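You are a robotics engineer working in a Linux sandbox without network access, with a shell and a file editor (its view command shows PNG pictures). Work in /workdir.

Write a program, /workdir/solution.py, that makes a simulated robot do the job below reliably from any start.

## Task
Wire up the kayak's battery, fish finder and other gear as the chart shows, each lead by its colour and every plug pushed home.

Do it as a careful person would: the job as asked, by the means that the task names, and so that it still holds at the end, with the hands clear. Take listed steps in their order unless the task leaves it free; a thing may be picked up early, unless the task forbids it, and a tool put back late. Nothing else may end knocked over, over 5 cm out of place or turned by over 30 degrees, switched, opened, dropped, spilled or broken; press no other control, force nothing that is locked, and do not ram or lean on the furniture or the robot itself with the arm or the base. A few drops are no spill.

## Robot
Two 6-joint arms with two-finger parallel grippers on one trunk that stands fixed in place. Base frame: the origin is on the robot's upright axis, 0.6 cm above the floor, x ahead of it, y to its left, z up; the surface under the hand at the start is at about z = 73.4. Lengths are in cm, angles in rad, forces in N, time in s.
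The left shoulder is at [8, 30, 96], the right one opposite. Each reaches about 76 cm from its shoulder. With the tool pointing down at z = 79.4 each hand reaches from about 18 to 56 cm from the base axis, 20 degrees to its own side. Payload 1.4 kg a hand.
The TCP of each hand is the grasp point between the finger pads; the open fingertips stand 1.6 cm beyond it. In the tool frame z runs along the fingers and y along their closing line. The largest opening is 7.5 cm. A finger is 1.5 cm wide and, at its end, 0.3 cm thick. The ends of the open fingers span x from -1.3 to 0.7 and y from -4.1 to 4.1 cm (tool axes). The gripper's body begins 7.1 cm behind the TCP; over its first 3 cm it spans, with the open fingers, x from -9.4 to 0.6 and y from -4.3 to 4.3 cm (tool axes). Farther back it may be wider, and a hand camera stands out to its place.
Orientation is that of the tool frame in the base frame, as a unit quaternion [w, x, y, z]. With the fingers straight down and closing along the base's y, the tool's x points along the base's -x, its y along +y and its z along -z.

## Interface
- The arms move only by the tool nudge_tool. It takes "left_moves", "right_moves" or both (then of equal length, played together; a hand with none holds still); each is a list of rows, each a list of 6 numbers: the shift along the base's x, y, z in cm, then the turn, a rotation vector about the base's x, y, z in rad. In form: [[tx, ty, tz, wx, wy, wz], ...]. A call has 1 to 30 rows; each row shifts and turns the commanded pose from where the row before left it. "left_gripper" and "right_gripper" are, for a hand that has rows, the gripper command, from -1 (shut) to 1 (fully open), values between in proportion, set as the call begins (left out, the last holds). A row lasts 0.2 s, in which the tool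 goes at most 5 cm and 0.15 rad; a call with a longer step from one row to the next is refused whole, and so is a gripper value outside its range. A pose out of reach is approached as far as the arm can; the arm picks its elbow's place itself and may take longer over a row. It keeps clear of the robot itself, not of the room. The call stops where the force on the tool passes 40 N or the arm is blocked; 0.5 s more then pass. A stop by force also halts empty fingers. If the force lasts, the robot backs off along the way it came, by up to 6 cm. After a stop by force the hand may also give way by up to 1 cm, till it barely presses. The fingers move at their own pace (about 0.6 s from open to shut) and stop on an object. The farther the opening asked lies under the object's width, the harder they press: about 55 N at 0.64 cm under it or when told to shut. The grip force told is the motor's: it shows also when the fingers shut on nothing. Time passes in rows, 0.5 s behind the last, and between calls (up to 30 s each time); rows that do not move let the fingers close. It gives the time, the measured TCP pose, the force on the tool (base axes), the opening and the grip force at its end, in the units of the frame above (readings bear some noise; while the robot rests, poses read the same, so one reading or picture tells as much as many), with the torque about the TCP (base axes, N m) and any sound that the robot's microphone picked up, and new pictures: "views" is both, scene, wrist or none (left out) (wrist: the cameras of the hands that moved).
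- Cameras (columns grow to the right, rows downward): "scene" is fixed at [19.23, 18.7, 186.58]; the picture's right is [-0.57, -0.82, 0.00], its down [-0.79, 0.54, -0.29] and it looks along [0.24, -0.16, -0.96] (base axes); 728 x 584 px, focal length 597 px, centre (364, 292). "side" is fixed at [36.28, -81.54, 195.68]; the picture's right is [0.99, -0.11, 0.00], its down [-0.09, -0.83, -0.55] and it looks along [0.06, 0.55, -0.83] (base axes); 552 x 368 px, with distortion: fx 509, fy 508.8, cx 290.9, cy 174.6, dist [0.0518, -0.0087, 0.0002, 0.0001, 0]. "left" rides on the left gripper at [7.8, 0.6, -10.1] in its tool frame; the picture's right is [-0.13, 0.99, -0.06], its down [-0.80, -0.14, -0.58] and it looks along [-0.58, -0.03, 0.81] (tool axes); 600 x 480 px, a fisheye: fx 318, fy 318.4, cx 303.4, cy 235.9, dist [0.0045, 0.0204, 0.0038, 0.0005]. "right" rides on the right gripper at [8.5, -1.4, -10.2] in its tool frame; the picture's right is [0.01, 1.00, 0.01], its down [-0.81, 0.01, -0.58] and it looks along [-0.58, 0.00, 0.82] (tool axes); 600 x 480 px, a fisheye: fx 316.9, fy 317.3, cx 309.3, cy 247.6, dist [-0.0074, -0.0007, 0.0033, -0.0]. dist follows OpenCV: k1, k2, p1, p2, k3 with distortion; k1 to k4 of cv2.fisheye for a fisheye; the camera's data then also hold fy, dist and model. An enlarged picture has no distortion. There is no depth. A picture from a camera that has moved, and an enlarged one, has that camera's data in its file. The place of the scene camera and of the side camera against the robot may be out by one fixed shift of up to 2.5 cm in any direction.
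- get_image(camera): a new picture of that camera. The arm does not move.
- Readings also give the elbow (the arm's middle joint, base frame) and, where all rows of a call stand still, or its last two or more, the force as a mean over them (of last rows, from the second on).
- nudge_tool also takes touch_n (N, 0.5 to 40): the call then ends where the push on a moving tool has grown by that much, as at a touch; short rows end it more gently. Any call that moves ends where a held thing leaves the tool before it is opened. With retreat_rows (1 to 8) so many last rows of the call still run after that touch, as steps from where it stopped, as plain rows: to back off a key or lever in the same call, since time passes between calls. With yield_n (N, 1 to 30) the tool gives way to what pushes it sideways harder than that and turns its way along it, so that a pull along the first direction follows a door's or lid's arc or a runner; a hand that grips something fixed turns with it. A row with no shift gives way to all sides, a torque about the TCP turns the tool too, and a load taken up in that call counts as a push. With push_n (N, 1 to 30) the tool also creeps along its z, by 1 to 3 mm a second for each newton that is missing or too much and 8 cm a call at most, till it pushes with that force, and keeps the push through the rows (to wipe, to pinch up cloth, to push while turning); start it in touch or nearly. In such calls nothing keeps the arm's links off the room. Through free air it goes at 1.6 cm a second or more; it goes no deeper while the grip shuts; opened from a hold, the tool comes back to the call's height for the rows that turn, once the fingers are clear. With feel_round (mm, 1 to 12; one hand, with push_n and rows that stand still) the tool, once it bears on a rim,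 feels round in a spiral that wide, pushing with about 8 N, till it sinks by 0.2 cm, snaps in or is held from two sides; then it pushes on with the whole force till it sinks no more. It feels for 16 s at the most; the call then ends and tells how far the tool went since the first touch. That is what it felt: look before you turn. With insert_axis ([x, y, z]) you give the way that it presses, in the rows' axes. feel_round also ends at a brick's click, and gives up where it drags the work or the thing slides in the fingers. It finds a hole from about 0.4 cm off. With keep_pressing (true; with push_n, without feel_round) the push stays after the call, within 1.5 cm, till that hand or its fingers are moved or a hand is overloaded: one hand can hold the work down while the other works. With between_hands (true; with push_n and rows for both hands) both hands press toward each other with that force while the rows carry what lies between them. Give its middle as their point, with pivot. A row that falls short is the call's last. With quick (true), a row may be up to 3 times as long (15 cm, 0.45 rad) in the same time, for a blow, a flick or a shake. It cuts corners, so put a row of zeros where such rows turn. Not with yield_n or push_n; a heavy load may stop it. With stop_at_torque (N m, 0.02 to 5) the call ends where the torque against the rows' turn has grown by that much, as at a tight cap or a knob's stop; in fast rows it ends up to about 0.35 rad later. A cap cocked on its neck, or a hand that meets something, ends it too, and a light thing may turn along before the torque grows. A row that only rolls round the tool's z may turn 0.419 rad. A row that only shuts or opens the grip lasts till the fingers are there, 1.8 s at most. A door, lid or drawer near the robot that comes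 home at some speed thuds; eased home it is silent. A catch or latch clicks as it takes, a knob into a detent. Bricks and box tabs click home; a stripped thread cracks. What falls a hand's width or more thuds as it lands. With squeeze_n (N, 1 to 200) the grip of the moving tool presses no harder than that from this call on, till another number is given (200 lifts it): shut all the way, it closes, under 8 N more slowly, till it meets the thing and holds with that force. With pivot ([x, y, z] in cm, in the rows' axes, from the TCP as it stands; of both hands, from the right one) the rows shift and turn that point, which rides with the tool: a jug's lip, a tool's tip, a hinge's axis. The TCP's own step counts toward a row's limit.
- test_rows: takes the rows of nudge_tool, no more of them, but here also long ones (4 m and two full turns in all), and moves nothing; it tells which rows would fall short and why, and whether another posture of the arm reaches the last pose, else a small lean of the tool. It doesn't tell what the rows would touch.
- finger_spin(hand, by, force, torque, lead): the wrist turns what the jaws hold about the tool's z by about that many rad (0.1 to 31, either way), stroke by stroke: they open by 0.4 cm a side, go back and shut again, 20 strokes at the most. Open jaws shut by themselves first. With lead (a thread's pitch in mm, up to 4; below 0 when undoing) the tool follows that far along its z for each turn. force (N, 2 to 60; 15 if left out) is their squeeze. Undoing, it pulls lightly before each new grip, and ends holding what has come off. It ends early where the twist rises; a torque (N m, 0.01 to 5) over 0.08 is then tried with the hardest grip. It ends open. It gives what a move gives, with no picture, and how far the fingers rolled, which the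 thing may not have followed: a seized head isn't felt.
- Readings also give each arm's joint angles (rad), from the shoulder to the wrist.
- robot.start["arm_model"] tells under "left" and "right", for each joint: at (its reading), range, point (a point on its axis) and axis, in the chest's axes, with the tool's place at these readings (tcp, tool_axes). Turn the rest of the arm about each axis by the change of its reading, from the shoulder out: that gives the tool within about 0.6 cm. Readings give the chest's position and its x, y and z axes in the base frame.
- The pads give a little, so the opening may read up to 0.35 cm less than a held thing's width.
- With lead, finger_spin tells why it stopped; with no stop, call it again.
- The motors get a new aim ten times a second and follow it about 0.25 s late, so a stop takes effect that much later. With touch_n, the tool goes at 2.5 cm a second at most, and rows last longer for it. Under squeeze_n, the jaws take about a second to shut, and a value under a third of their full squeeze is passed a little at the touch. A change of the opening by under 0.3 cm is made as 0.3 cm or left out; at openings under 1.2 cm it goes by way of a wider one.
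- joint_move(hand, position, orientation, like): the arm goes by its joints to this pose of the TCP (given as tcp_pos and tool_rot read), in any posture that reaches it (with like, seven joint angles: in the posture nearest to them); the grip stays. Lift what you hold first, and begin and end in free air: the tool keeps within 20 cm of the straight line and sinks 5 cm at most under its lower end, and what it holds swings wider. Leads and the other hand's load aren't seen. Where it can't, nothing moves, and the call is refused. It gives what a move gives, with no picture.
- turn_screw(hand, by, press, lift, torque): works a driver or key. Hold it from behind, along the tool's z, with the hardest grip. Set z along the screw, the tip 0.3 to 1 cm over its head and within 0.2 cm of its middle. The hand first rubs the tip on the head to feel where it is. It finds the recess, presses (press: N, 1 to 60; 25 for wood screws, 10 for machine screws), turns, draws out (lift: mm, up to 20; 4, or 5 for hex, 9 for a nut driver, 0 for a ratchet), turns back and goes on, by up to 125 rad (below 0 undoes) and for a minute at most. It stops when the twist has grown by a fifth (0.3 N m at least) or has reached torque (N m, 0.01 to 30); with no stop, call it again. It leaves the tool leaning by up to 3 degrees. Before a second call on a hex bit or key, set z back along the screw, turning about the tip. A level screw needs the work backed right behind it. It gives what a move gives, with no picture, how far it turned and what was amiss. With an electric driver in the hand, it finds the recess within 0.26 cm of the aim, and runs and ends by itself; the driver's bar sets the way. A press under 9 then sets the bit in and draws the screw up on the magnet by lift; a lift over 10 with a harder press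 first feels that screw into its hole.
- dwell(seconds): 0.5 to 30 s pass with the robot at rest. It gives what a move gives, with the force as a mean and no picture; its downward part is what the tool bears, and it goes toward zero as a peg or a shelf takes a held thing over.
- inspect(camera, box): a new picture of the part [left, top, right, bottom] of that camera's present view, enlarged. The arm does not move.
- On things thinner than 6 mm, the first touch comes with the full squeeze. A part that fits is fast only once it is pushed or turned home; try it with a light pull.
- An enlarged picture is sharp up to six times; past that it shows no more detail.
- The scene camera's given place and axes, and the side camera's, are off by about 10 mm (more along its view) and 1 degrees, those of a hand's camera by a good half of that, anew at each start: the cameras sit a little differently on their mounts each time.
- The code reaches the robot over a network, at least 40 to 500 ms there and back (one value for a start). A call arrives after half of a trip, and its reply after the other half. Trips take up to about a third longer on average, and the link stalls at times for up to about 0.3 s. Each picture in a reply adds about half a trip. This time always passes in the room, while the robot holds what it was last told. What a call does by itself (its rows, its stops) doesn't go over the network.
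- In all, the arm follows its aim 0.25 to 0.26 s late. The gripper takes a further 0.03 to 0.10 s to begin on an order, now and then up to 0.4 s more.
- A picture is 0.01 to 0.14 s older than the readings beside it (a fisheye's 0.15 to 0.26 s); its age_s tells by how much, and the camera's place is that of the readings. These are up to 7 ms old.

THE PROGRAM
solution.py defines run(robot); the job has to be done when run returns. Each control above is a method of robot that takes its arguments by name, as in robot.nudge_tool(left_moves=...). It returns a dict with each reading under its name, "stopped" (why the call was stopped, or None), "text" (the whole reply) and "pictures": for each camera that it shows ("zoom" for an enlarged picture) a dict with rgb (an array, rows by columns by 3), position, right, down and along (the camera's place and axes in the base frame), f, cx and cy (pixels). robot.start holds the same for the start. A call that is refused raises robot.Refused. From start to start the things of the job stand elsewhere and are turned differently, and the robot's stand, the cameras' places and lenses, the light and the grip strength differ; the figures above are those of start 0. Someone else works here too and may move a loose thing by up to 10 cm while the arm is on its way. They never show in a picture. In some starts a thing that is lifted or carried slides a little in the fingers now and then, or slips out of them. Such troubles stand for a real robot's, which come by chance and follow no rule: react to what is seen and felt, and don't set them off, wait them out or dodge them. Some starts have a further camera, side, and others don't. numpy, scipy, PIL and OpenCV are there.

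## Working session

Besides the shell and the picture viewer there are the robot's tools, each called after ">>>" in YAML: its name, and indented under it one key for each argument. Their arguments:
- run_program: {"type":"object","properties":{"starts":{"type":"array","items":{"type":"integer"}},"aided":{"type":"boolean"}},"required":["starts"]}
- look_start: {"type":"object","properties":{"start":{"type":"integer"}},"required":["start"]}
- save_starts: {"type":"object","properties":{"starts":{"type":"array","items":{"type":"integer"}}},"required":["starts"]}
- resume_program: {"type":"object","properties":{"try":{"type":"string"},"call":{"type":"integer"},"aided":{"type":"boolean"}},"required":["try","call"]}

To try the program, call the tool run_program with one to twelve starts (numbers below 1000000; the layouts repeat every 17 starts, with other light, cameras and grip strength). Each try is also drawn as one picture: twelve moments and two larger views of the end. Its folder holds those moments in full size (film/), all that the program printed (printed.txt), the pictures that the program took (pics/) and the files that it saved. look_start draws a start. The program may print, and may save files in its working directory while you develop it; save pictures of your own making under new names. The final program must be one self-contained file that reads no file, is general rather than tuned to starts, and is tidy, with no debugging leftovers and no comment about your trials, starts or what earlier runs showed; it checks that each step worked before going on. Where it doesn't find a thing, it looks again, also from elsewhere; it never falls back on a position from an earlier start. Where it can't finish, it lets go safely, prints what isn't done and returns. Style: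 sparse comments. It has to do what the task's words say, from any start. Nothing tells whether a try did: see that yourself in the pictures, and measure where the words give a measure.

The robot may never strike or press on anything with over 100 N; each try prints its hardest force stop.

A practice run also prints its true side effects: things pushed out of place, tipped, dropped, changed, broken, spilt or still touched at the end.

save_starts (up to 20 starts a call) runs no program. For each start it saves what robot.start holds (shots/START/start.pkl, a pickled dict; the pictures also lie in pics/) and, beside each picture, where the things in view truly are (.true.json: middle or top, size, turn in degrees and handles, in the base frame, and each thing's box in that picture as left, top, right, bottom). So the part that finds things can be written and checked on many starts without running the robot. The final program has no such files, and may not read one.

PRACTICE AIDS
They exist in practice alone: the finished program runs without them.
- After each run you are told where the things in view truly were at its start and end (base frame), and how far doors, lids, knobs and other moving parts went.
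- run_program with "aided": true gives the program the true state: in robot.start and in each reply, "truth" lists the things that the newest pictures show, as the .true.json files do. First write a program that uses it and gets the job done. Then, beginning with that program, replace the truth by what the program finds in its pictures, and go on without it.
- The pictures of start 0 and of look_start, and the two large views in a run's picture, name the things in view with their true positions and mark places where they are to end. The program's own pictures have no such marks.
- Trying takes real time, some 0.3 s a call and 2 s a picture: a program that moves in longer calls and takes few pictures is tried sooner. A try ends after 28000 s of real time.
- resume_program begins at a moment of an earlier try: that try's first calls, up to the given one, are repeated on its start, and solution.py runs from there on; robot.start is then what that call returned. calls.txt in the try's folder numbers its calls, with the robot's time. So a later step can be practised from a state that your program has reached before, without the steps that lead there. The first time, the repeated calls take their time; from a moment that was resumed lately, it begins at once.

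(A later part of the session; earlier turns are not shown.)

View /workdir/tmp/a.jpg

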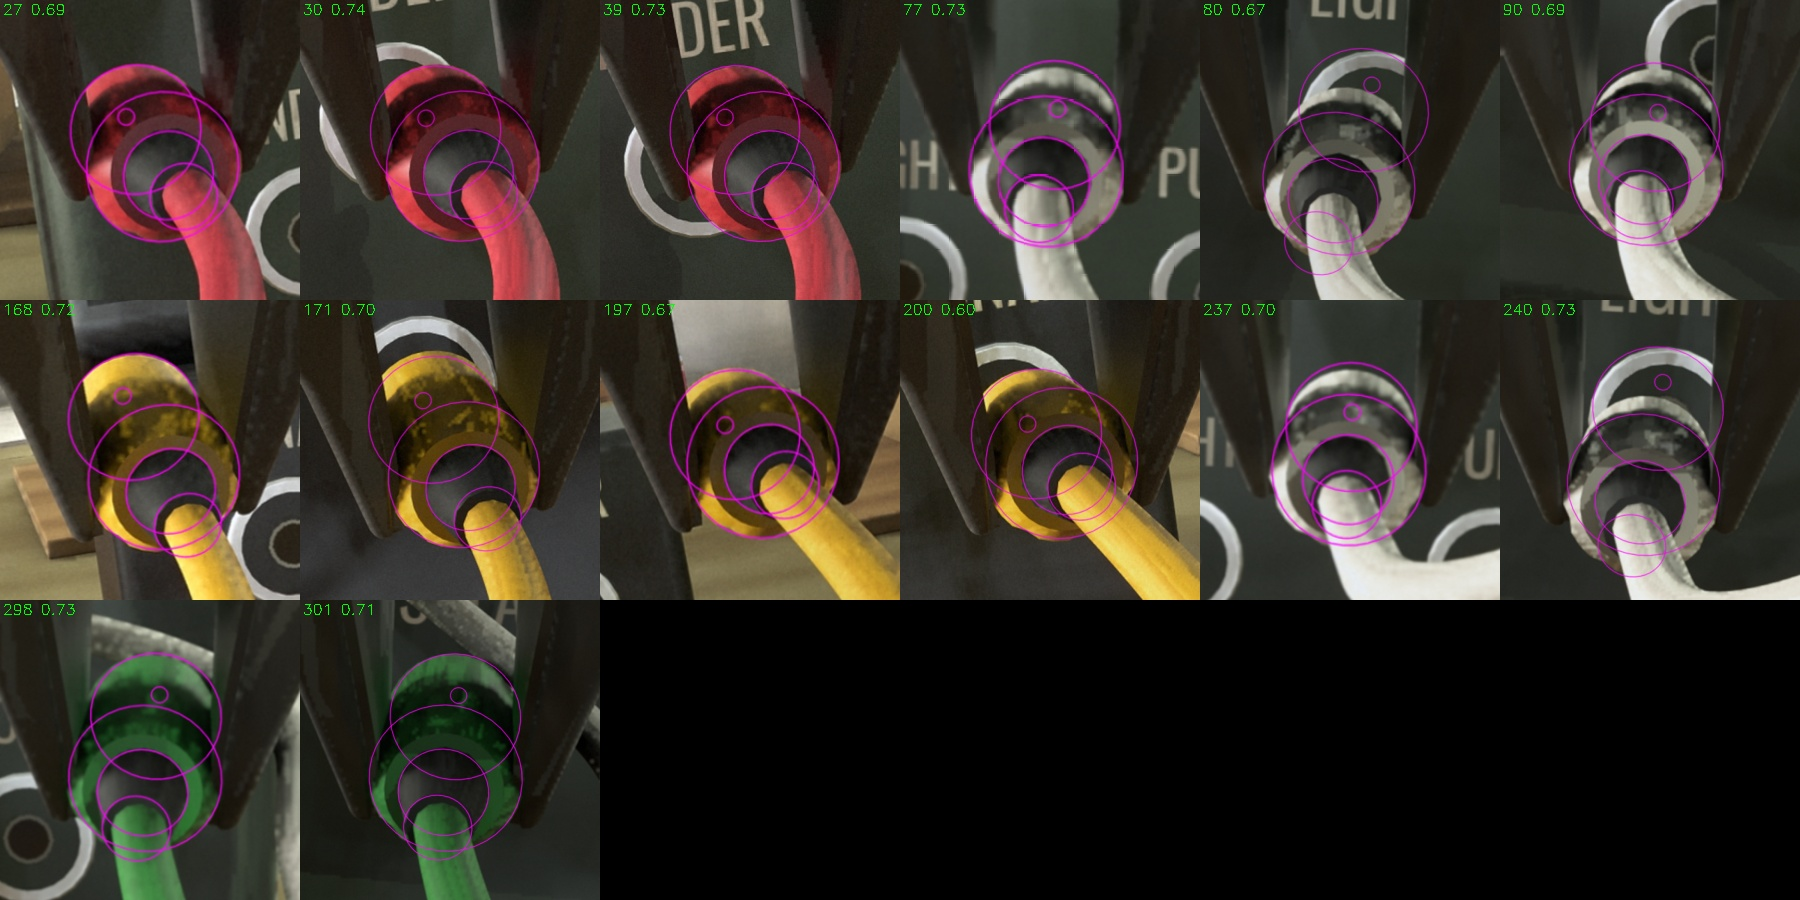

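```bash
cd /workdir && ls && wc -l src/*.py && cat src/p1_core.py src/p2_rig.py
```

```text
__pycache__
build.sh
fits.py
lib.py
mont.py
pics
runs
shots
solution.py
src
start0
tmp
   77 src/d1.py
   44 src/dev_base.py
   27 src/dev_survey.py
   17 src/e1.py
   22 src/e2.py
   23 src/e3.py
   37 src/e4.py
   23 src/e5.py
   22 src/e6.py
    7 src/e7.py
   34 src/fit.py
  364 src/p1_core.py
  108 src/p2_rig.py
  105 src/p3_ports.py
  177 src/p4_plugs.py
  133 src/p5_board.py
  123 src/p6_plan.py
  219 src/p7_job.py
   72 src/sfm.py
   46 src/x0.py
 1680 total
"""Wires the kayak's gear as its chart shows. Lengths are in cm, in the base frame."""
import itertools

import cv2
import numpy as np
from scipy import ndimage, sparse
from scipy.optimize import least_squares, linear_sum_assignment
from scipy.sparse.csgraph import connected_components
from scipy.spatial.transform import Rotation

UP = np.array([0.0, 0.0, 1.0])
JOINTS = [0, 1, 3, 4, 5, 6]
JOINT_PLAY = np.radians([0.12, 0.42, 0.48, 0.36, 0.25, 0.24])
JOINT_STIFFNESS = np.array([80.0, 80, 80, 10, 10, 10])
CALIBRATION_SPREAD = np.r_[np.radians([1.3, 0.4, 0.3, 2.5, 1.3, 2.5]), [0.4] * 3, [0.009] * 3]


class Trouble(Exception):
    """A step did not work."""


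# ---------------------------------------------------------------- geometry

def norm(v):
    return np.linalg.norm(v, axis=-1)


def unit(v):
    v = np.asarray(v, float)
    return v / (np.linalg.norm(v, axis=-1, keepdims=True) + 1e-12)


def turn(vector):
    return cv2.Rodrigues(np.asarray(vector, float))[0]


def turn_vector(matrix):
    return Rotation.from_matrix(matrix).as_rotvec()


def skew(v):
    return np.cross(np.eye(3), v[..., None, :])


def frame(position, axes):
    pose = np.eye(4)
    pose[:3, :3], pose[:3, 3] = axes, position
    return pose


def place(pose, points):
    return np.asarray(points, float) @ pose[:3, :3].T + pose[:3, 3]


def shifted(pose, shift):
    return frame(pose[:3, 3] + shift, pose[:3, :3])


def step_between(a, b):
    return np.r_[b[:3, 3] - a[:3, 3], turn_vector(b[:3, :3] @ a[:3, :3].T)]


def stepped(pose, step):
    return frame(pose[:3, 3] + step[:3], turn(step[3:]) @ pose[:3, :3])


def heading(yaw, rise=0.0):
    yaw, rise = np.radians([yaw, rise])
    return np.array([np.cos(yaw) * np.cos(rise), np.sin(yaw) * np.cos(rise), np.sin(rise)])


def yaw_of(v):
    return np.degrees(np.arctan2(v[1], v[0]))


def rise_of(v):
    return np.degrees(np.arcsin(np.clip(unit(v)[2], -1, 1)))


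def angle_between(a, b):
    return np.degrees(np.arccos(np.clip(unit(a) @ unit(b), -1, 1)))


def tool_pose(position, yaw, lean):
    """Fingers down, leant forward by lean and headed along yaw (degrees)."""
    axes = turn(UP * np.radians(yaw)) @ turn([0, -np.radians(lean), 0]) @ np.diag([-1.0, 1, -1])
    return frame(position, axes)


def meeting_point(origins, directions, weights=1.0):
    across = np.eye(3) - directions[:, :, None] * directions[:, None]
    across = across * np.reshape(weights, (-1, 1, 1))
    return np.linalg.lstsq(across.sum(0), np.einsum('nij,nj->i', across, origins), rcond=None)[0]


def camera_pose(picture):
    axes = np.c_[picture['right'], picture['down'], picture['along']]
    return frame(picture['position'], Rotation.from_matrix(axes).as_matrix())


class View:
    """A picture with its lens and its best known pose."""

    def __init__(self, picture, arm=None):
        self.rgb = np.ascontiguousarray(picture['rgb'], np.uint8)
        self.size = np.array(self.rgb.shape[1::-1])
        self.focal = np.array([picture['f'], picture.get('fy', picture['f'])])
        self.centre = np.array([picture['cx'], picture['cy']]) - 0.5
        self.fisheye = picture.get('model') == 'fisheye'
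        self.dist = np.asarray(picture.get('dist', [0, 0]), float)[:4 if self.fisheye else 2]
        self.pose = camera_pose(picture)
        self.blurred = {}
        self.arm = arm
        if arm:
            self.joints = arm.nearest_joints(self.pose @ np.linalg.inv(arm.mount), arm.joints)
            self.pose = arm.camera_at(self.joints)

    @property
    def origin(self):
        return self.pose[:3, 3]

    @property
    def grey(self):
        return cv2.cvtColor(self.rgb, cv2.COLOR_RGB2GRAY)

    def logs(self, blur):
        """The picture's logarithm, blurred by about so many pixels."""
        level = round(3 * np.log(max(blur, 0.5)))
        if level not in self.blurred:
            self.blurred[level] = np.log(cv2.GaussianBlur(self.rgb.astype(np.float32), (0, 0), np.exp(level / 3)) + 10)
        return self.blurred[level]

    def _stretch(self, r):
        return 1 + sum(k * r ** (2 * i + 2) for i, k in enumerate(self.dist))

    def project(self, points):
        local = (np.asarray(points, float) - self.origin) @ self.pose[:3, :3]
        off = norm(local[..., :2]) + 1e-12
        r = np.arctan2(off, local[..., 2]) if self.fisheye else off / np.maximum(local[..., 2], 1e-3)
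        r = r * self._stretch(np.minimum(r, 1.3))
        return local[..., :2] * (r / off)[..., None] * self.focal + self.centre

    def rays(self, pixels):
        flat = (np.asarray(pixels, float) - self.centre) / self.focal
        r = seen = norm(flat) + 1e-12
        for _ in range(10):
            r = seen / self._stretch(r)
        if self.fisheye:
            r = np.tan(np.minimum(r, 1.5))
        local = np.concatenate([flat * (r / seen)[..., None], np.ones(r.shape + (1,))], -1)
        return unit(local) @ self.pose[:3, :3].T

    def on_level(self, pixels, z):
        rays = self.rays(pixels)
        return self.origin + rays * ((z - self.origin[2]) / np.minimum(rays[..., 2:], -1e-3))

    def shows(self, points, margin=0):
        pixels = self.project(points)
        return np.all((pixels >= margin) & (pixels < self.size - 1 - margin), -1)

    def pixels_per_cm(self, point):
        across = unit(np.cross(point - self.origin, self.pose[:3, 2] + 1e-6))
        return norm(self.project(point + 0.1 * across) - self.project(point)) * 10

    def sample(self, points, image=None):
        pixels = self.project(points).astype(np.float32)
        return cv2.remap(self.rgb if image is None else image, pixels, None, cv2.INTER_LINEAR,
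                         borderMode=cv2.BORDER_REPLICATE)


# ---------------------------------------------------------------- arms

class Arm:
    """One arm's kinematics. Joint angles are those the motors read; poses are true unless named read."""

    def __init__(self, start, name):
        model = start['arm_model'][name]
        chest = frame(start['chest position'], np.array(start['chest axes']).T)
        self.name = name
        self.side = 1 if name == 'left' else -1
        self.home = np.array(model['at'])[JOINTS]
        self.limits = np.array(model['range'])[JOINTS].T
        self.points = place(chest, model['point'])[JOINTS]
        self.axes = unit(np.array(model['axis'])[JOINTS] @ chest[:3, :3].T)
        self.tool = chest @ frame(model['tcp'], Rotation.from_matrix(np.array(model['tool_axes']).T).as_matrix())
        self.mount = np.linalg.inv(self.tool) @ camera_pose(start['pictures'][name])
        self.errors = np.zeros(12)  # joint offsets, then the camera's shift and turn on its mount
        self.droop = np.zeros(6)  # the middle of the band in which friction holds each joint behind its aim
        self.joints = self.home
        self.read(start)
        self.command = self.chain(self.joints)[0]

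    def read(self, reply):
        w, x, y, z = reply[self.name + '_tool_rot']
        pose = frame(reply[self.name + '_tcp_pos'], Rotation.from_quat([x, y, z, w]).as_matrix())
        self.joints = self.nearest_joints(pose, np.array(reply[self.name + '_joint angles'])[JOINTS])
        self.force = np.array(reply[self.name + '_force'])
        self.opening = reply[self.name + '_grip_width']

    def chain(self, joints):
        """The tool's pose and each joint's point and axis."""
        axes, shift, points, spins = np.eye(3), np.zeros(3), [], []
        for point, axis, angle in zip(self.points, self.axes, joints - self.home):
            points.append(axes @ point + shift)
            spins.append(axes @ axis)
            axes = axes @ turn(axis * angle)
            shift = points[-1] - axes @ point
        return frame(shift, axes) @ self.tool, np.array(points), np.array(spins)

    def jacobian(self, joints, at=None):
        pose, points, spins = self.chain(joints)
        return np.r_[np.cross(spins, (pose[:3, 3] if at is None else at) - points).T, spins.T]

    def nearest_joints(self, read_pose, joints):
        weight = np.array([0.05] * 3 + [1.0] * 3)
        for _ in range(25):
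            pose, points, spins = self.chain(joints)
            miss = step_between(pose, read_pose) * weight
            if np.abs(miss).max() < 2e-5:
                break
            slope = np.c_[np.cross(spins, pose[:3, 3] - points), spins] * weight
            change = np.linalg.solve(slope @ slope.T + 1e-4 * np.eye(6), slope @ miss)
            joints = joints + change / max(1, np.abs(change).max() / 0.5)
        return joints

    def bend(self, joints):
        """How far the links lie from the motors' readings: offsets, and sag under their weight."""
        pose, points, spins = self.chain(joints)
        centres = np.array([points[0], (points[1] + points[2]) / 2, (points[2] + points[3]) / 2,
                            points[4], points[5], points[5] + 4 * pose[:3, 2]])
        weights = np.triu(np.tile([0, 14.4, 9.6, 4.6, 3.9, 5.9], (6, 1)))
        levers = (weights @ centres - weights.sum(1)[:, None] * points) / 100
        torque = np.sum(spins * np.cross(levers, -UP), 1)
        sag = np.array([0, 0.045, 0.04, 0.25, 0, 0]) * torque
        sag[4] = 0.2 * np.tanh(torque[4] / 0.1)
        return self.errors[:6] + np.radians(sag)

    def pose_at(self, joints):
        return self.chain(joints + self.bend(joints))[0]

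    @property
    def pose(self):
        return self.pose_at(self.joints)

    @property
    def camera(self):
        """The camera's pose in the tool frame."""
        return stepped(self.mount, self.errors[6:])

    def camera_at(self, joints):
        return self.pose_at(joints) @ self.camera

    def joints_for(self, pose, near=None, margin=0.03):
        """The readings at which the tool truly is at this pose, or None if it is out of reach."""
        if near is None:
            bearing = yaw_of(place(pose, [-4.4, 0, -16]) - self.points[0])
            twist = (yaw_of(pose[:3, 1]) - 90 - bearing + 180) % 360 - 180
            near = np.array([np.radians(bearing) * self.axes[0, 2], 0.3, 2.1, 0.3, np.pi / 2,
                             np.radians(twist) * self.axes[5, 2]])
        links = self.nearest_joints(pose, near)
        if np.abs(self.chain(links)[0] - pose).max() > 0.01:
            return None
        joints = links - self.bend(links)
        return joints if np.all((joints > self.limits[0] + margin) & (joints < self.limits[1] - margin)) else None


# ---------------------------------------------------------------- self-calibration

def feature_tracks(views):
    """Features of the room seen in three views or more: (view, track, ray in the camera) per sighting."""
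    sift = cv2.SIFT_create(1500, contrastThreshold=0.02)
    rays, marks = [], []
    for view in views:
        stack = np.array([v.grey for v in views if v.arm is view.arm])
        room = cv2.erode((np.percentile(stack, 85, axis=0) > 90).astype(np.uint8), np.ones((9, 9)))
        points, found = sift.detectAndCompute(view.grey, room)
        if found is None:
            points, found = [], np.zeros((0, 128), np.float32)
        pixels = np.reshape([p.pt for p in points], (-1, 2)) - 0.25
        rays.append(view.rays(pixels) @ view.pose[:3, :3])
        marks.append(np.sqrt(found / found.sum(1, keepdims=True)))
    first = np.cumsum([0] + [len(r) for r in rays])
    links = [np.zeros((0, 2), int)]
    for a, b in itertools.combinations(range(len(views)), 2):
        if min(len(rays[a]), len(rays[b])) < 20:
            continue
        likeness = marks[a] @ marks[b].T
        i, j = np.arange(len(likeness)), likeness.argmax(1)
        keep, best = likeness.argmax(0)[j] == i, likeness[i, j]
        likeness[i, j] = 0
        keep &= 1 - best < 0.55 * (1 - likeness.max(1))
        keep &= norm(rays[a] - rays[b][j]) > (0.02 if views[a].arm is views[b].arm else 0)
        i, j = i[keep], j[keep]
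        if len(i) >= 14:
            flat = [r[:, :2] / r[:, 2:] for r in (rays[a][i], rays[b][j])]
            agree = cv2.findEssentialMat(*flat, np.eye(3), cv2.RANSAC, 0.999, 0.004)[1]
            if agree is not None and agree.sum() >= 14:
                links.append(np.c_[i + first[a], j + first[b]][agree.ravel() > 0])
    links = np.concatenate(links)
    graph = sparse.coo_matrix((np.ones(len(links)), links.T), shape=(first[-1],) * 2)
    track = connected_components(graph, directed=False)[1]
    seen_in = np.repeat(np.arange(len(views)), np.diff(first))
    spread = np.bincount(np.unique(np.c_[track, seen_in], axis=0)[:, 0])
    keep = ((spread >= 3) & (np.bincount(track) <= spread * 1.2))[track]
    return seen_in[keep], np.unique(track[keep], return_inverse=True)[1], np.concatenate(rays)[keep]


def calibrate(arms, views):
    """Bundle adjustment of both arms' joint offsets and camera mounts. Gives the agreeing sightings per arm."""
    seen_in, track, rays = feature_tracks(views)
    if len(track) < 100:
        return [0, 0]
    count, marks = len(views), track.max() + 1
    own = [slice(0, 12) if v.arm is arms[0] else slice(12, 24) for v in views]
    state = np.r_[arms[0].errors, arms[1].errors, np.zeros(6 * count)]
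    prior = np.r_[CALIBRATION_SPREAD, CALIBRATION_SPREAD, np.tile([0.06] * 3 + [0.002] * 3, count)] ** -2

    def sightings():
        arms[0].errors, arms[1].errors = state[:12].copy(), state[12:24].copy()
        for view, wobble in zip(views, state[24:].reshape(-1, 6)):
            view.pose = stepped(view.arm.camera_at(view.joints), wobble)
        poses = np.array([v.pose for v in views])[seen_in]
        return poses[:, :3, 3], np.einsum('nij,nj->ni', poses[:, :3, :3], rays)

    def rough_points(origins, directions):
        lead = np.unique(track, return_index=True)[1]
        trials = origins[lead] + directions[lead] * np.geomspace(10, 500, 60)[:, None, None]
        cost = [np.bincount(track, norm(unit(t[track] - origins) - directions)) for t in trials]
        return trials[np.argmin(cost, 0), np.arange(marks)]

    def blocks(values, index):
        return sparse.bsr_matrix((values, index, np.arange(len(index) + 1)),
                                 shape=(3 * len(index), values.shape[2] * (count if index is seen_in else marks)))

    for k in range(40):
        origins, directions = sightings()
        if k in (0, 8):
            points = rough_points(origins, directions)
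        reach = norm(points[track] - origins)
        towards = unit(points[track] - origins)
        miss = towards - directions
        weight = 500 / np.hypot(1, norm(miss) / max(0.0015, 0.05 * 0.8 ** k))[:, None, None]
        slope = (np.eye(3) - towards[:, :, None] * towards[:, None]) / reach[:, None, None] * weight
        by_point = blocks(slope, track)
        by_view = blocks(np.concatenate([-slope, skew(directions) * weight], 2), seen_in)
        spread = np.c_[np.zeros((6 * count, 24)), np.eye(6 * count)]
        for i, view in enumerate(views):
            links = view.joints + view.arm.bend(view.joints)
            on_mount = np.kron(np.eye(2), view.arm.chain(links)[0][:3, :3])
            spread[6 * i:6 * i + 6, own[i]] = np.c_[view.arm.jacobian(links, view.origin), on_mount]
        far = np.bincount(track, reach) / np.bincount(track)
        inverse = (by_point.T @ by_point + sparse.diags(np.repeat(10 / far ** 2, 3))).tobsr((3, 3))
        inverse.data = np.linalg.inv(inverse.data)
        mixed, residual = by_view.T @ by_point, (miss * weight[:, 0]).ravel()
        reduced = (by_view.T @ by_view - mixed @ inverse @ mixed.T).toarray()
        pull = by_view.T @ residual - mixed @ (inverse @ (by_point.T @ residual))
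        change = -np.linalg.solve(spread.T @ reduced @ spread + np.diag(prior), spread.T @ pull + prior * state)
        moves = -(inverse @ (by_point.T @ residual + mixed.T @ (spread @ change))).reshape(-1, 3)
        points = points + moves / np.maximum(1, norm(moves) / (0.3 * far))[:, None]
        state += change
    sightings()
    agreeing = np.bincount(seen_in[norm(miss) < 0.004], minlength=count)
    return [sum(n for n, v in zip(agreeing, views) if v.arm is arm) for arm in arms]


# ---------------------------------------------------------------- moving and looking

def straight_path(arm, joints, goal, pace=3.0):
    """Joint angles along the straight line to a pose, or None if the arm cannot follow it."""
    start = arm.pose_at(joints)
    step = step_between(start, goal)
    count = max(1, int(np.ceil(max(norm(step[:3]) / pace, norm(step[3:]) / 0.12))))
    path = []
    for k in range(1, count + 1):
        following = arm.joints_for(stepped(start, step * k / count), joints, margin=0.01)
        if following is None or np.abs(following - joints).max() > 0.45:
            return None
        joints = following
        path.append(joints)
    return path


def joint_path(arm, joints, goal):
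    step = step_between(arm.chain(joints)[0], arm.chain(goal)[0])
    count = max(1, int(np.ceil(max(np.abs(goal - joints).max() / 0.1, norm(step[:3]) / 2.5))))
    return list(np.linspace(joints, goal, count + 1)[1:])


class Rig:
    """The robot's controls, in calibrated terms."""

    def __init__(self, robot):
        self.robot = robot
        self.arms = [Arm(robot.start, 'left'), Arm(robot.start, 'right')]

    def other(self, arm):
        return self.arms[arm is self.arms[0]]

    def follow(self, paths, opening=None, **options):
        """Plays {arm: joint path}. Gives the last reply; its 'stopped' tells if a path was cut short."""
        aims = {}
        for arm, path in paths.items():
            aims[arm] = [arm.command]
            for joints in path:
                last = aims[arm][-1]
                step = step_between(last, arm.chain(joints)[0])
                parts = int(max(norm(step[:3]) / 4.5, norm(step[3:]) / 0.145)) + 1
                aims[arm] += [stepped(last, step * (k + 1) / parts) for k in range(parts)]
            if opening is not None:
                options[arm.name + '_gripper'] = float(np.clip(opening / 3.75 - 1, -1, 1))
        length = max(len(poses) for poses in aims.values())
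        for poses in aims.values():
            poses += poses[-1:] * (length - len(poses))
        for first in range(0, length - 1, 30):
            part = {arm: poses[first:first + 31] for arm, poses in aims.items()}
            lag = {arm: step_between(arm.chain(arm.joints)[0], arm.command) for arm in part}
            rows = {arm.name + '_moves': [step_between(a, b).tolist() for a, b in zip(poses, poses[1:])]
                    for arm, poses in part.items()}
            reply = dict(self.robot.nudge_tool(**rows, **options))
            for arm in self.arms:
                arm.read(reply)
            if 'short' in reply['text'] and not reply['stopped']:
                reply['stopped'] = 'fell short'
            for arm, poses in part.items():
                arm.command = poses[-1]
                if reply['stopped']:
                    arm.command = stepped(arm.chain(arm.joints)[0], lag[arm] * (norm(lag[arm][:3]) < 1))
            if reply['stopped']:
                break
        return reply

    def glide(self, arm, path, **options):
        """Follows a joint path, easing out, with each joint's aim ahead by what its friction takes."""
        before = path[-2] if len(path) > 1 else arm.joints
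        path = [arm.joints] + path[:-1] + [before + (path[-1] - before) * part for part in (0.5, 0.8, 0.95, 1)]
        ways = np.tanh(np.diff(path, axis=0) / 0.001)
        ways[-4:] = np.tanh((path[-1] - before) / 0.001)
        reply = self.follow({arm: list(path[1:] + arm.droop + JOINT_PLAY * ways)}, **options)
        if not reply['stopped']:
            lag, moved = arm.nearest_joints(arm.command, arm.joints) - arm.joints, arm.joints - before
            arm.droop = np.where(moved * ways[-1] > 0.001, lag - JOINT_PLAY * np.sign(moved),
                                 arm.droop.clip(lag - JOINT_PLAY, lag + JOINT_PLAY)).clip(-0.04, 0.04)
        return reply

    def line(self, arm, goal, pace=3.0, **options):
        path = straight_path(arm, arm.joints, goal, pace)
        if path is None:
            raise Trouble('a pose is out of reach')
        return self.glide(arm, path, **options)

    def grip(self, arm, opening, **options):
        held = arm.nearest_joints(arm.command, arm.joints)
        return self.follow({arm: [held] * 3}, opening, **options)

    def look(self, arm):
        return View(self.robot.get_image(camera=arm.name)['pictures'][arm.name], arm)

    def lens(self, arm=None):
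        """What a camera would see now, without a new picture."""
        view = View(self.robot.start['pictures'][arm.name if arm else 'scene'])
        if arm:
            view.pose = arm.camera_at(arm.joints)
        return view

    def zoom(self, arm, point, radius):
        """An enlarged picture round a point, from a hand's camera or (arm None) the scene's."""
        lens = self.lens(arm)
        half = np.clip(radius * lens.pixels_per_cm(point), 45, lens.size[1] / 2)
        middle = np.clip(lens.project(point), half, lens.size - half)
        box = [int(round(v)) for v in np.r_[middle - half, middle + half]]
        return View(self.robot.inspect(camera=arm.name if arm else 'scene', box=box)['pictures']['zoom'], arm)
```

```bash
cd /workdir && cat src/p3_ports.py src/p4_plugs.py
```

```text
# ---------------------------------------------------------------- ports

RING_RADIUS = 0.88


def ring_sightings(view):
    """Rough places of bright rings with a dark inside, ranged by their size."""
    grey = cv2.resize(view.grey, None, fx=2, fy=2, interpolation=cv2.INTER_CUBIC)
    ridges = cv2.morphologyEx(cv2.GaussianBlur(grey, (0, 0), 1), cv2.MORPH_TOPHAT, np.ones((13, 13)))
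    found = []
    for level in (70, 45, 28, 16):
        outlines, tree = cv2.findContours((ridges > level).astype(np.uint8), cv2.RETR_CCOMP, cv2.CHAIN_APPROX_NONE)
        for outline, link in zip(outlines, tree[0] if outlines else []):
            if link[3] < 0 or not 24 < len(outline) < 260:
                continue
            middle, sides, _ = cv2.fitEllipse(outline)
            if min(sides) < 0.35 * max(sides) or abs(cv2.contourArea(outline) / np.prod(sides) - 0.78) > 0.04:
                continue
            ray = view.rays((np.array(middle) - 0.5) / 2)
            point = view.origin + ray * view.pixels_per_cm(view.origin + ray * 30) * 30 * 1.5 / (max(sides) / 2)
            if all(norm(unit(p - view.origin) - ray) > 0.01 for p in found):
                found.append(point)
    return found


def find_rings(views):
    """Places where ring sightings from several views meet."""
    seen = [(k, p) for k, view in enumerate(views) for p in ring_sightings(view)]
    seen = [(k, p) for k, p in seen if 28 < p[0] < 85 and 66 < p[2] < 88]
    if len(seen) < 3:
        return []
    source, guesses = (np.array(column) for column in zip(*seen))
    origins = np.array([views[k].origin for k in source])
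    rays, ranges = unit(guesses - origins), norm(guesses - origins)

    def agreeing(point):
        reach = np.sum((point - origins) * rays, 1)
        return (norm(point - origins - rays * reach[:, None]) < 0.25) & (np.abs(reach / ranges - 1) < 0.22)

    votes = []
    for a, b in itertools.combinations(range(len(seen)), 2):
        if norm(guesses[a] - guesses[b]) < 9 and rays[a] @ rays[b] < 0.985:
            vote = agreeing(meeting_point(origins[[a, b]], rays[[a, b]]))
            if vote[a] and vote[b]:
                votes.append(vote)
    votes, rings = np.reshape(votes, (-1, len(seen))), []
    while len(votes) and votes.sum(1).max() >= 3:
        best = votes[votes.sum(1).argmax()]
        rings.append(meeting_point(origins[best], rays[best]))
        votes = votes & ~best
    return rings


def ring_marks(view, grid, inward, radius):
    """How much of an upright ring a view shows round each point of a grid, 0 to 1."""
    white = view.logs(0.6).min(2)
    marks = 0
    for angle in np.arange(20) * np.pi / 10:
        spoke = np.cross(inward, UP) * np.cos(angle) + UP * np.sin(angle)
        inner, crest, outer = (view.sample(grid + spoke * radius * part, white) for part in (0.6, 1, 1.45))
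        marks += np.tanh((crest - np.maximum(inner, outer)) / 0.4).clip(0) / 20
    return marks * view.shows(grid, 3)


def face_grid(centre, inward, across, heights):
    """Points on an upright face, as a picture seen from its front."""
    right = np.cross(inward, UP)
    return centre + across[None, :, None] * right + heights[:, None, None] * UP


def sight_ring(view, centre, inward, radius=RING_RADIUS, leeway=0.8):
    """Where on its face a view shows a ring: (point, radius, visible share), or None."""
    cell = 0.04
    span = np.arange(-round((leeway + 1.4) / cell), round((leeway + 1.4) / cell) + 1) * cell
    white = cv2.GaussianBlur(view.rgb.min(2).astype(np.float32), (0, 0), max(0.3, 0.02 * view.pixels_per_cm(centre)))
    patch = np.log(view.sample(face_grid(centre, inward, span, span), white) + 12)
    angles = np.linspace(0, 2 * np.pi, 72, endpoint=False)
    spokes = np.c_[np.cos(angles), np.sin(angles)]

    def at(points):
        return cv2.remap(patch, ((points - span[0]) / cell).astype(np.float32), None, cv2.INTER_LINEAR)

    def ridge(middle, r):
        inner, crest, outer = (at(middle + spokes * (r + d)) for d in (-0.24, 0, 0.24))
        return crest - np.maximum(inner, outer)

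    steps = np.arange(-leeway, leeway + 0.01, 0.06)
    trials = np.stack(np.meshgrid(steps, steps), -1).reshape(-1, 1, 2)
    middle = trials[ridge(trials, radius).clip(0, 0.7).sum(1).argmax(), 0]
    radii = radius + np.linspace(-0.22, 0.22, 23)
    strength = ridge(middle, radii[7:-7, None, None]).max(0)
    clear = strength > max(0.2, 0.55 * np.percentile(strength, 90))
    if clear.mean() < 0.2:
        return None
    profile = np.exp(at(middle + spokes * radii[:, None, None]))[:, clear]
    profile = np.maximum(profile - (0.4 * profile.max(0) + 0.6 * profile[[0, -1]].max(0)), 1e-6)
    crest = middle + spokes[clear] * (radii @ profile / profile.sum(0))[:, None]
    fit = least_squares(lambda v: np.r_[norm(crest - v[:2]) - v[2], (v[2] - radius) * (1 if clear.mean() > 0.8 else 9)],
                        np.r_[middle, radius], loss='soft_l1', f_scale=0.02)
    share = np.sum(np.abs(fit.fun[:-1]) < 0.06) / len(spokes)
    if share < 0.2:
        return None
    return face_grid(centre, inward, fit.x[:1], fit.x[1:2])[0, 0], fit.x[2], share

# ---------------------------------------------------------------- plugs

PLUG_RADIUS, PLUG_FACE, PLUG_TIP, PLUG_TAIL = 0.75, 1.35, 2.23, 2.28  # from the middle of its coloured body
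COLOURS = ['red', 'white', 'blue', 'green', 'yellow']


class Plug:
    """A plug: the middle of its body, and its axis towards the pin."""

    def __init__(self, colour, centre, axis, scale, score=0.0):
        self.colour, self.centre, self.axis, self.scale, self.score = colour, centre, unit(axis), scale, score

    def at(self, along):
        return self.centre + np.multiply.outer(along, self.axis) * self.scale

    def moved(self, pose):
        return Plug(self.colour, place(pose, self.centre), pose[:3, :3] @ self.axis, self.scale, self.score)


def tint(logs, colour):
    r, g, b = np.moveaxis(logs, -1, 0)
    if colour == 'red':
        return r - np.maximum(g, b) - 0.3 * np.maximum(g - b, 0)
    if colour == 'yellow':
        return np.minimum(r, g) - b - np.maximum(g - r, 0)
    if colour == 'green':
        return 1.5 * (g - np.maximum(r, b))
    if colour == 'blue':
        return 1.5 * (b - np.maximum(r, g))
    return 1.5 * logs.min(-1) - 0.7 * logs.max(-1) - 3.6


def plug_edges(facing):
    """Edge samples of a plug whose axis has this cosine to the line of sight.

    Columns: along the axis, sideways, bulge; the outward normal, sideways and ahead; 1 on the boot, 0 on the body.
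    """
    def arc(along, radius, bulge, outward, boot, count):
        t = (np.arange(count) + 0.5) * np.pi / count
        normal = unit(np.c_[abs(facing) * np.cos(t) * bulge, np.sin(t)]) * outward
        return np.c_[np.full(count, along), radius * np.cos(t), radius * np.sin(t) * bulge, normal, np.full(count, boot)]

    def flanks(ends, radii, boot, count):
        return [[along, radius * way, 0, way, 0, boot] for way in (1, -1)
                for along, radius in np.linspace([ends[0], radii[0]], [ends[1], radii[1]], count)]

    end_on = abs(facing) > 0.88
    behind = 1 if facing > 0 else -1
    edges = [flanks((-0.85, 1.15), (0.75, 0.75), 0, 3 if end_on else 7),
             arc(*((1.25, 0.75) if abs(facing) > 0.7 else (1.35, 0.65)), 1, 1, 0, 12 if end_on else 8),
             arc(*((-0.95, 0.75) if end_on else (-1.35, 0.56)), -1, -1, 0, 8 if end_on else 4),
             flanks((-2.15, -1.6), (0.32, 0.4), 1, 2 if end_on else 3),
             arc(-1.35, 0.43, behind, 1, 1, 10 if end_on else 5),
             arc(-2.28, 0.24, behind, -1, 1, 6 if end_on else 3)]
    return np.concatenate(edges)


def plug_scores(view, plug, centres, axes, reach):
    """How well each trial pose's edges show in a view, 0 to 1, comparing the picture reach cm to either side."""
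    edges = plug_edges(np.mean(axes @ unit(plug.centre - view.origin)))
    sight = unit(centres - view.origin)[:, None]
    axes = axes[:, None]
    side = unit(np.cross(axes, sight))
    ahead = np.cross(sight, side)
    bulge = np.cross(axes, side) * np.sign(np.sum(axes * sight, -1, keepdims=True))
    points = centres[:, None] + (edges[:, :1] * axes + edges[:, 1:2] * side + edges[:, 2:3] * bulge) * plug.scale
    outward = (edges[:, 3:4] * side + edges[:, 4:5] * ahead) * reach
    logs = view.logs(reach * view.pixels_per_cm(plug.centre) * 0.7)
    inner, outer = view.sample(points - outward, logs), view.sample(points + outward, logs)
    boot = edges[:, 5] > 0
    rise = np.where(boot, outer.max(-1) - inner.max(-1), tint(inner, plug.colour) - tint(outer, plug.colour))
    marks = 0.75 * np.tanh(rise / np.where(boot, 0.5, 0.3)) + 0.25 * np.tanh(norm(inner - outer) / 0.4)
    body, tail = marks[:, ~boot].mean(1), marks[:, boot].mean(1)
    return 0.45 * body + 0.25 * tail + 0.3 * np.minimum(body, tail)


def fit_plug(view, plug, up, spread, reaches):
    """The best pose near a guess. Spread: cm along, beside and above it, then its swing and tilt in rad."""
    side = unit(np.cross(up, plug.axis))
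    basis = np.array([plug.axis, side, np.cross(plug.axis, side)])
    noise = np.random.default_rng(0)
    best, shape = np.zeros(5), np.eye(5)
    for reach in np.repeat(reaches, 3):
        trials = best + noise.standard_normal((400, 5)) @ np.linalg.cholesky(shape).T
        trials[0] = best
        changes = trials * spread
        centres, axes = plug.centre + changes[:, :3] @ basis, unit(plug.axis + changes[:, 3:] @ basis[1:])
        scores = plug_scores(view, plug, centres, axes, reach)
        order = np.argsort(0.004 * np.sum(trials ** 2, 1) - scores)
        best, shape = trials[order[0]], 1.5 * np.cov(trials[order[:30]].T) + 1e-4 * np.eye(5)
    return Plug(plug.colour, centres[order[0]], axes[order[0]], plug.scale, scores[order[0]])


def body_colour(view, plug):
    """The colour that a view shows on a plug's body, or None if its boot is not dark."""
    side = unit(np.cross(plug.axis, plug.centre - view.origin))
    spots = plug.at(np.linspace(-0.5, 1.1, 7))[:, None] + np.linspace(-0.4, 0.4, 5)[:, None] * side
    body = np.median(view.sample(spots, view.logs(0.6)), (0, 1))
    boot = view.sample(plug.at(np.linspace(-2.2, -1.4, 7))[None], view.logs(0.6)).max(-1).min()
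    if body.max() - boot < 0.15:
        return None
    strengths = {colour: tint(body, colour) for colour in ('red', 'green', 'blue')}
    strengths.update(yellow=tint(body, 'yellow') - 0.15, white=0.25)
    return max(strengths, key=strengths.get)


def level_grid(centre, half, cell):
    """Points on a level, as a picture from above."""
    xs, ys = (np.arange(-h, h, cell) for h in half)
    return centre + np.stack(np.broadcast_arrays(xs[:, None], ys, 0.0), -1)


def spot_plugs(view, colour, grid, free, scale):
    """Plugs of a colour that lie on the free part of a level grid, best first."""
    cell = grid[0, 1, 1] - grid[0, 0, 1]
    strength = tint(view.sample(grid, view.logs(cell * view.pixels_per_cm(grid.mean((0, 1))) / 2)), colour)

    def opened(width):
        return cv2.morphologyEx(strength, cv2.MORPH_OPEN,
                                cv2.getStructuringElement(cv2.MORPH_ELLIPSE, (int(width / cell) | 1,) * 2))

    blobs = cv2.GaussianBlur(opened(0.9) - opened(3.2), (0, 0), 0.45 / cell)
    peaks = (blobs == cv2.dilate(blobs, np.ones((int(1.5 / cell),) * 2))) & (blobs > 0.06) & free & view.shows(grid, 6)
    headings = np.array([heading(yaw) for yaw in range(0, 360, 10)])
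    found = []
    for centre in grid[peaks][np.argsort(-blobs[peaks])[:16]]:
        axes = np.tile(headings, (3, 1))
        centres = centre + axes * np.repeat([-0.3, 0, 0.3], len(headings))[:, None]
        scores = plug_scores(view, Plug(colour, centre, UP, scale), centres, axes, 0.25)
        if scores.max() > 0.27:
            guess = Plug(colour, centres[scores.argmax()], axes[scores.argmax()], scale)
            plug = fit_plug(view, guess, UP, [0.3, 0.3, 0.05, 0.2, 0.05], [0.2])
            if plug.score > 0.48 and body_colour(view, plug) == colour:
                found.append(plug)
    return sorted(found, key=lambda plug: -plug.score)


def cross_plugs(sightings):
    """The plug that two (view, plug) sightings agree on, or None."""
    origins = np.array([view.origin for view, _ in sightings])
    ends, first = [], sightings[0][1]
    for along in (0.8, -2.0):
        rays = unit(np.array([plug.at(along) for _, plug in sightings]) - origins)
        ends.append(meeting_point(origins, rays))
        if norm(np.cross(ends[-1] - origins, rays)).max() > 0.25:
            return None
    if abs(norm(ends[0] - ends[1]) / first.scale - 2.8) > 0.4:
        return None
    return Plug(first.colour, ends[0] + (ends[1] - ends[0]) * 0.8 / 2.8, ends[0] - ends[1], first.scale, first.score)


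class Clutter:
    """Where views show leads on a level grid."""

    def __init__(self, views, grid):
        self.grid, self.cell = grid, grid[0, 1, 1] - grid[0, 0, 1]
        disc = cv2.getStructuringElement(cv2.MORPH_ELLIPSE, (int(2.6 / self.cell) | 1,) * 2)
        nearest = np.argmin([norm(grid - view.origin) + 999 * ~view.shows(grid) for view in views], 0)
        self.strength = {colour: 0 for colour in COLOURS}
        for k, view in enumerate(views):
            logs = view.sample(grid, view.logs(0.06 * view.pixels_per_cm(grid.mean((0, 1)))))
            for colour in COLOURS:
                ridges = cv2.morphologyEx(tint(logs, colour), cv2.MORPH_TOPHAT, disc)
                self.strength[colour] += ridges * (nearest == k) * view.shows(grid)
        self.mask = np.max(list(self.strength.values()), 0) > 0.27

    def room(self, points, ignoring):
        """Each point's distance from the leads, leaving out the plug that is to be taken."""
        offsets = (self.grid - ignoring.centre)[..., :2]
        axis = unit(ignoring.axis[:2])
        along, aside = offsets @ axis / ignoring.scale, np.abs(offsets @ [-axis[1], axis[0]]) / ignoring.scale
        own = ((np.abs(along) < 1.6) & (aside < 0.98)) | ((along < 2.4) & (along > -4.5) & (aside < 0.6))
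        distance = cv2.distanceTransform((~self.mask | own).astype(np.uint8), cv2.DIST_L2, 5) * self.cell
        cells = (points - self.grid[0, 0])[..., :2] / self.cell
        return ndimage.map_coordinates(distance.clip(0, 9), np.moveaxis(cells, -1, 0), order=1, mode='nearest')
```

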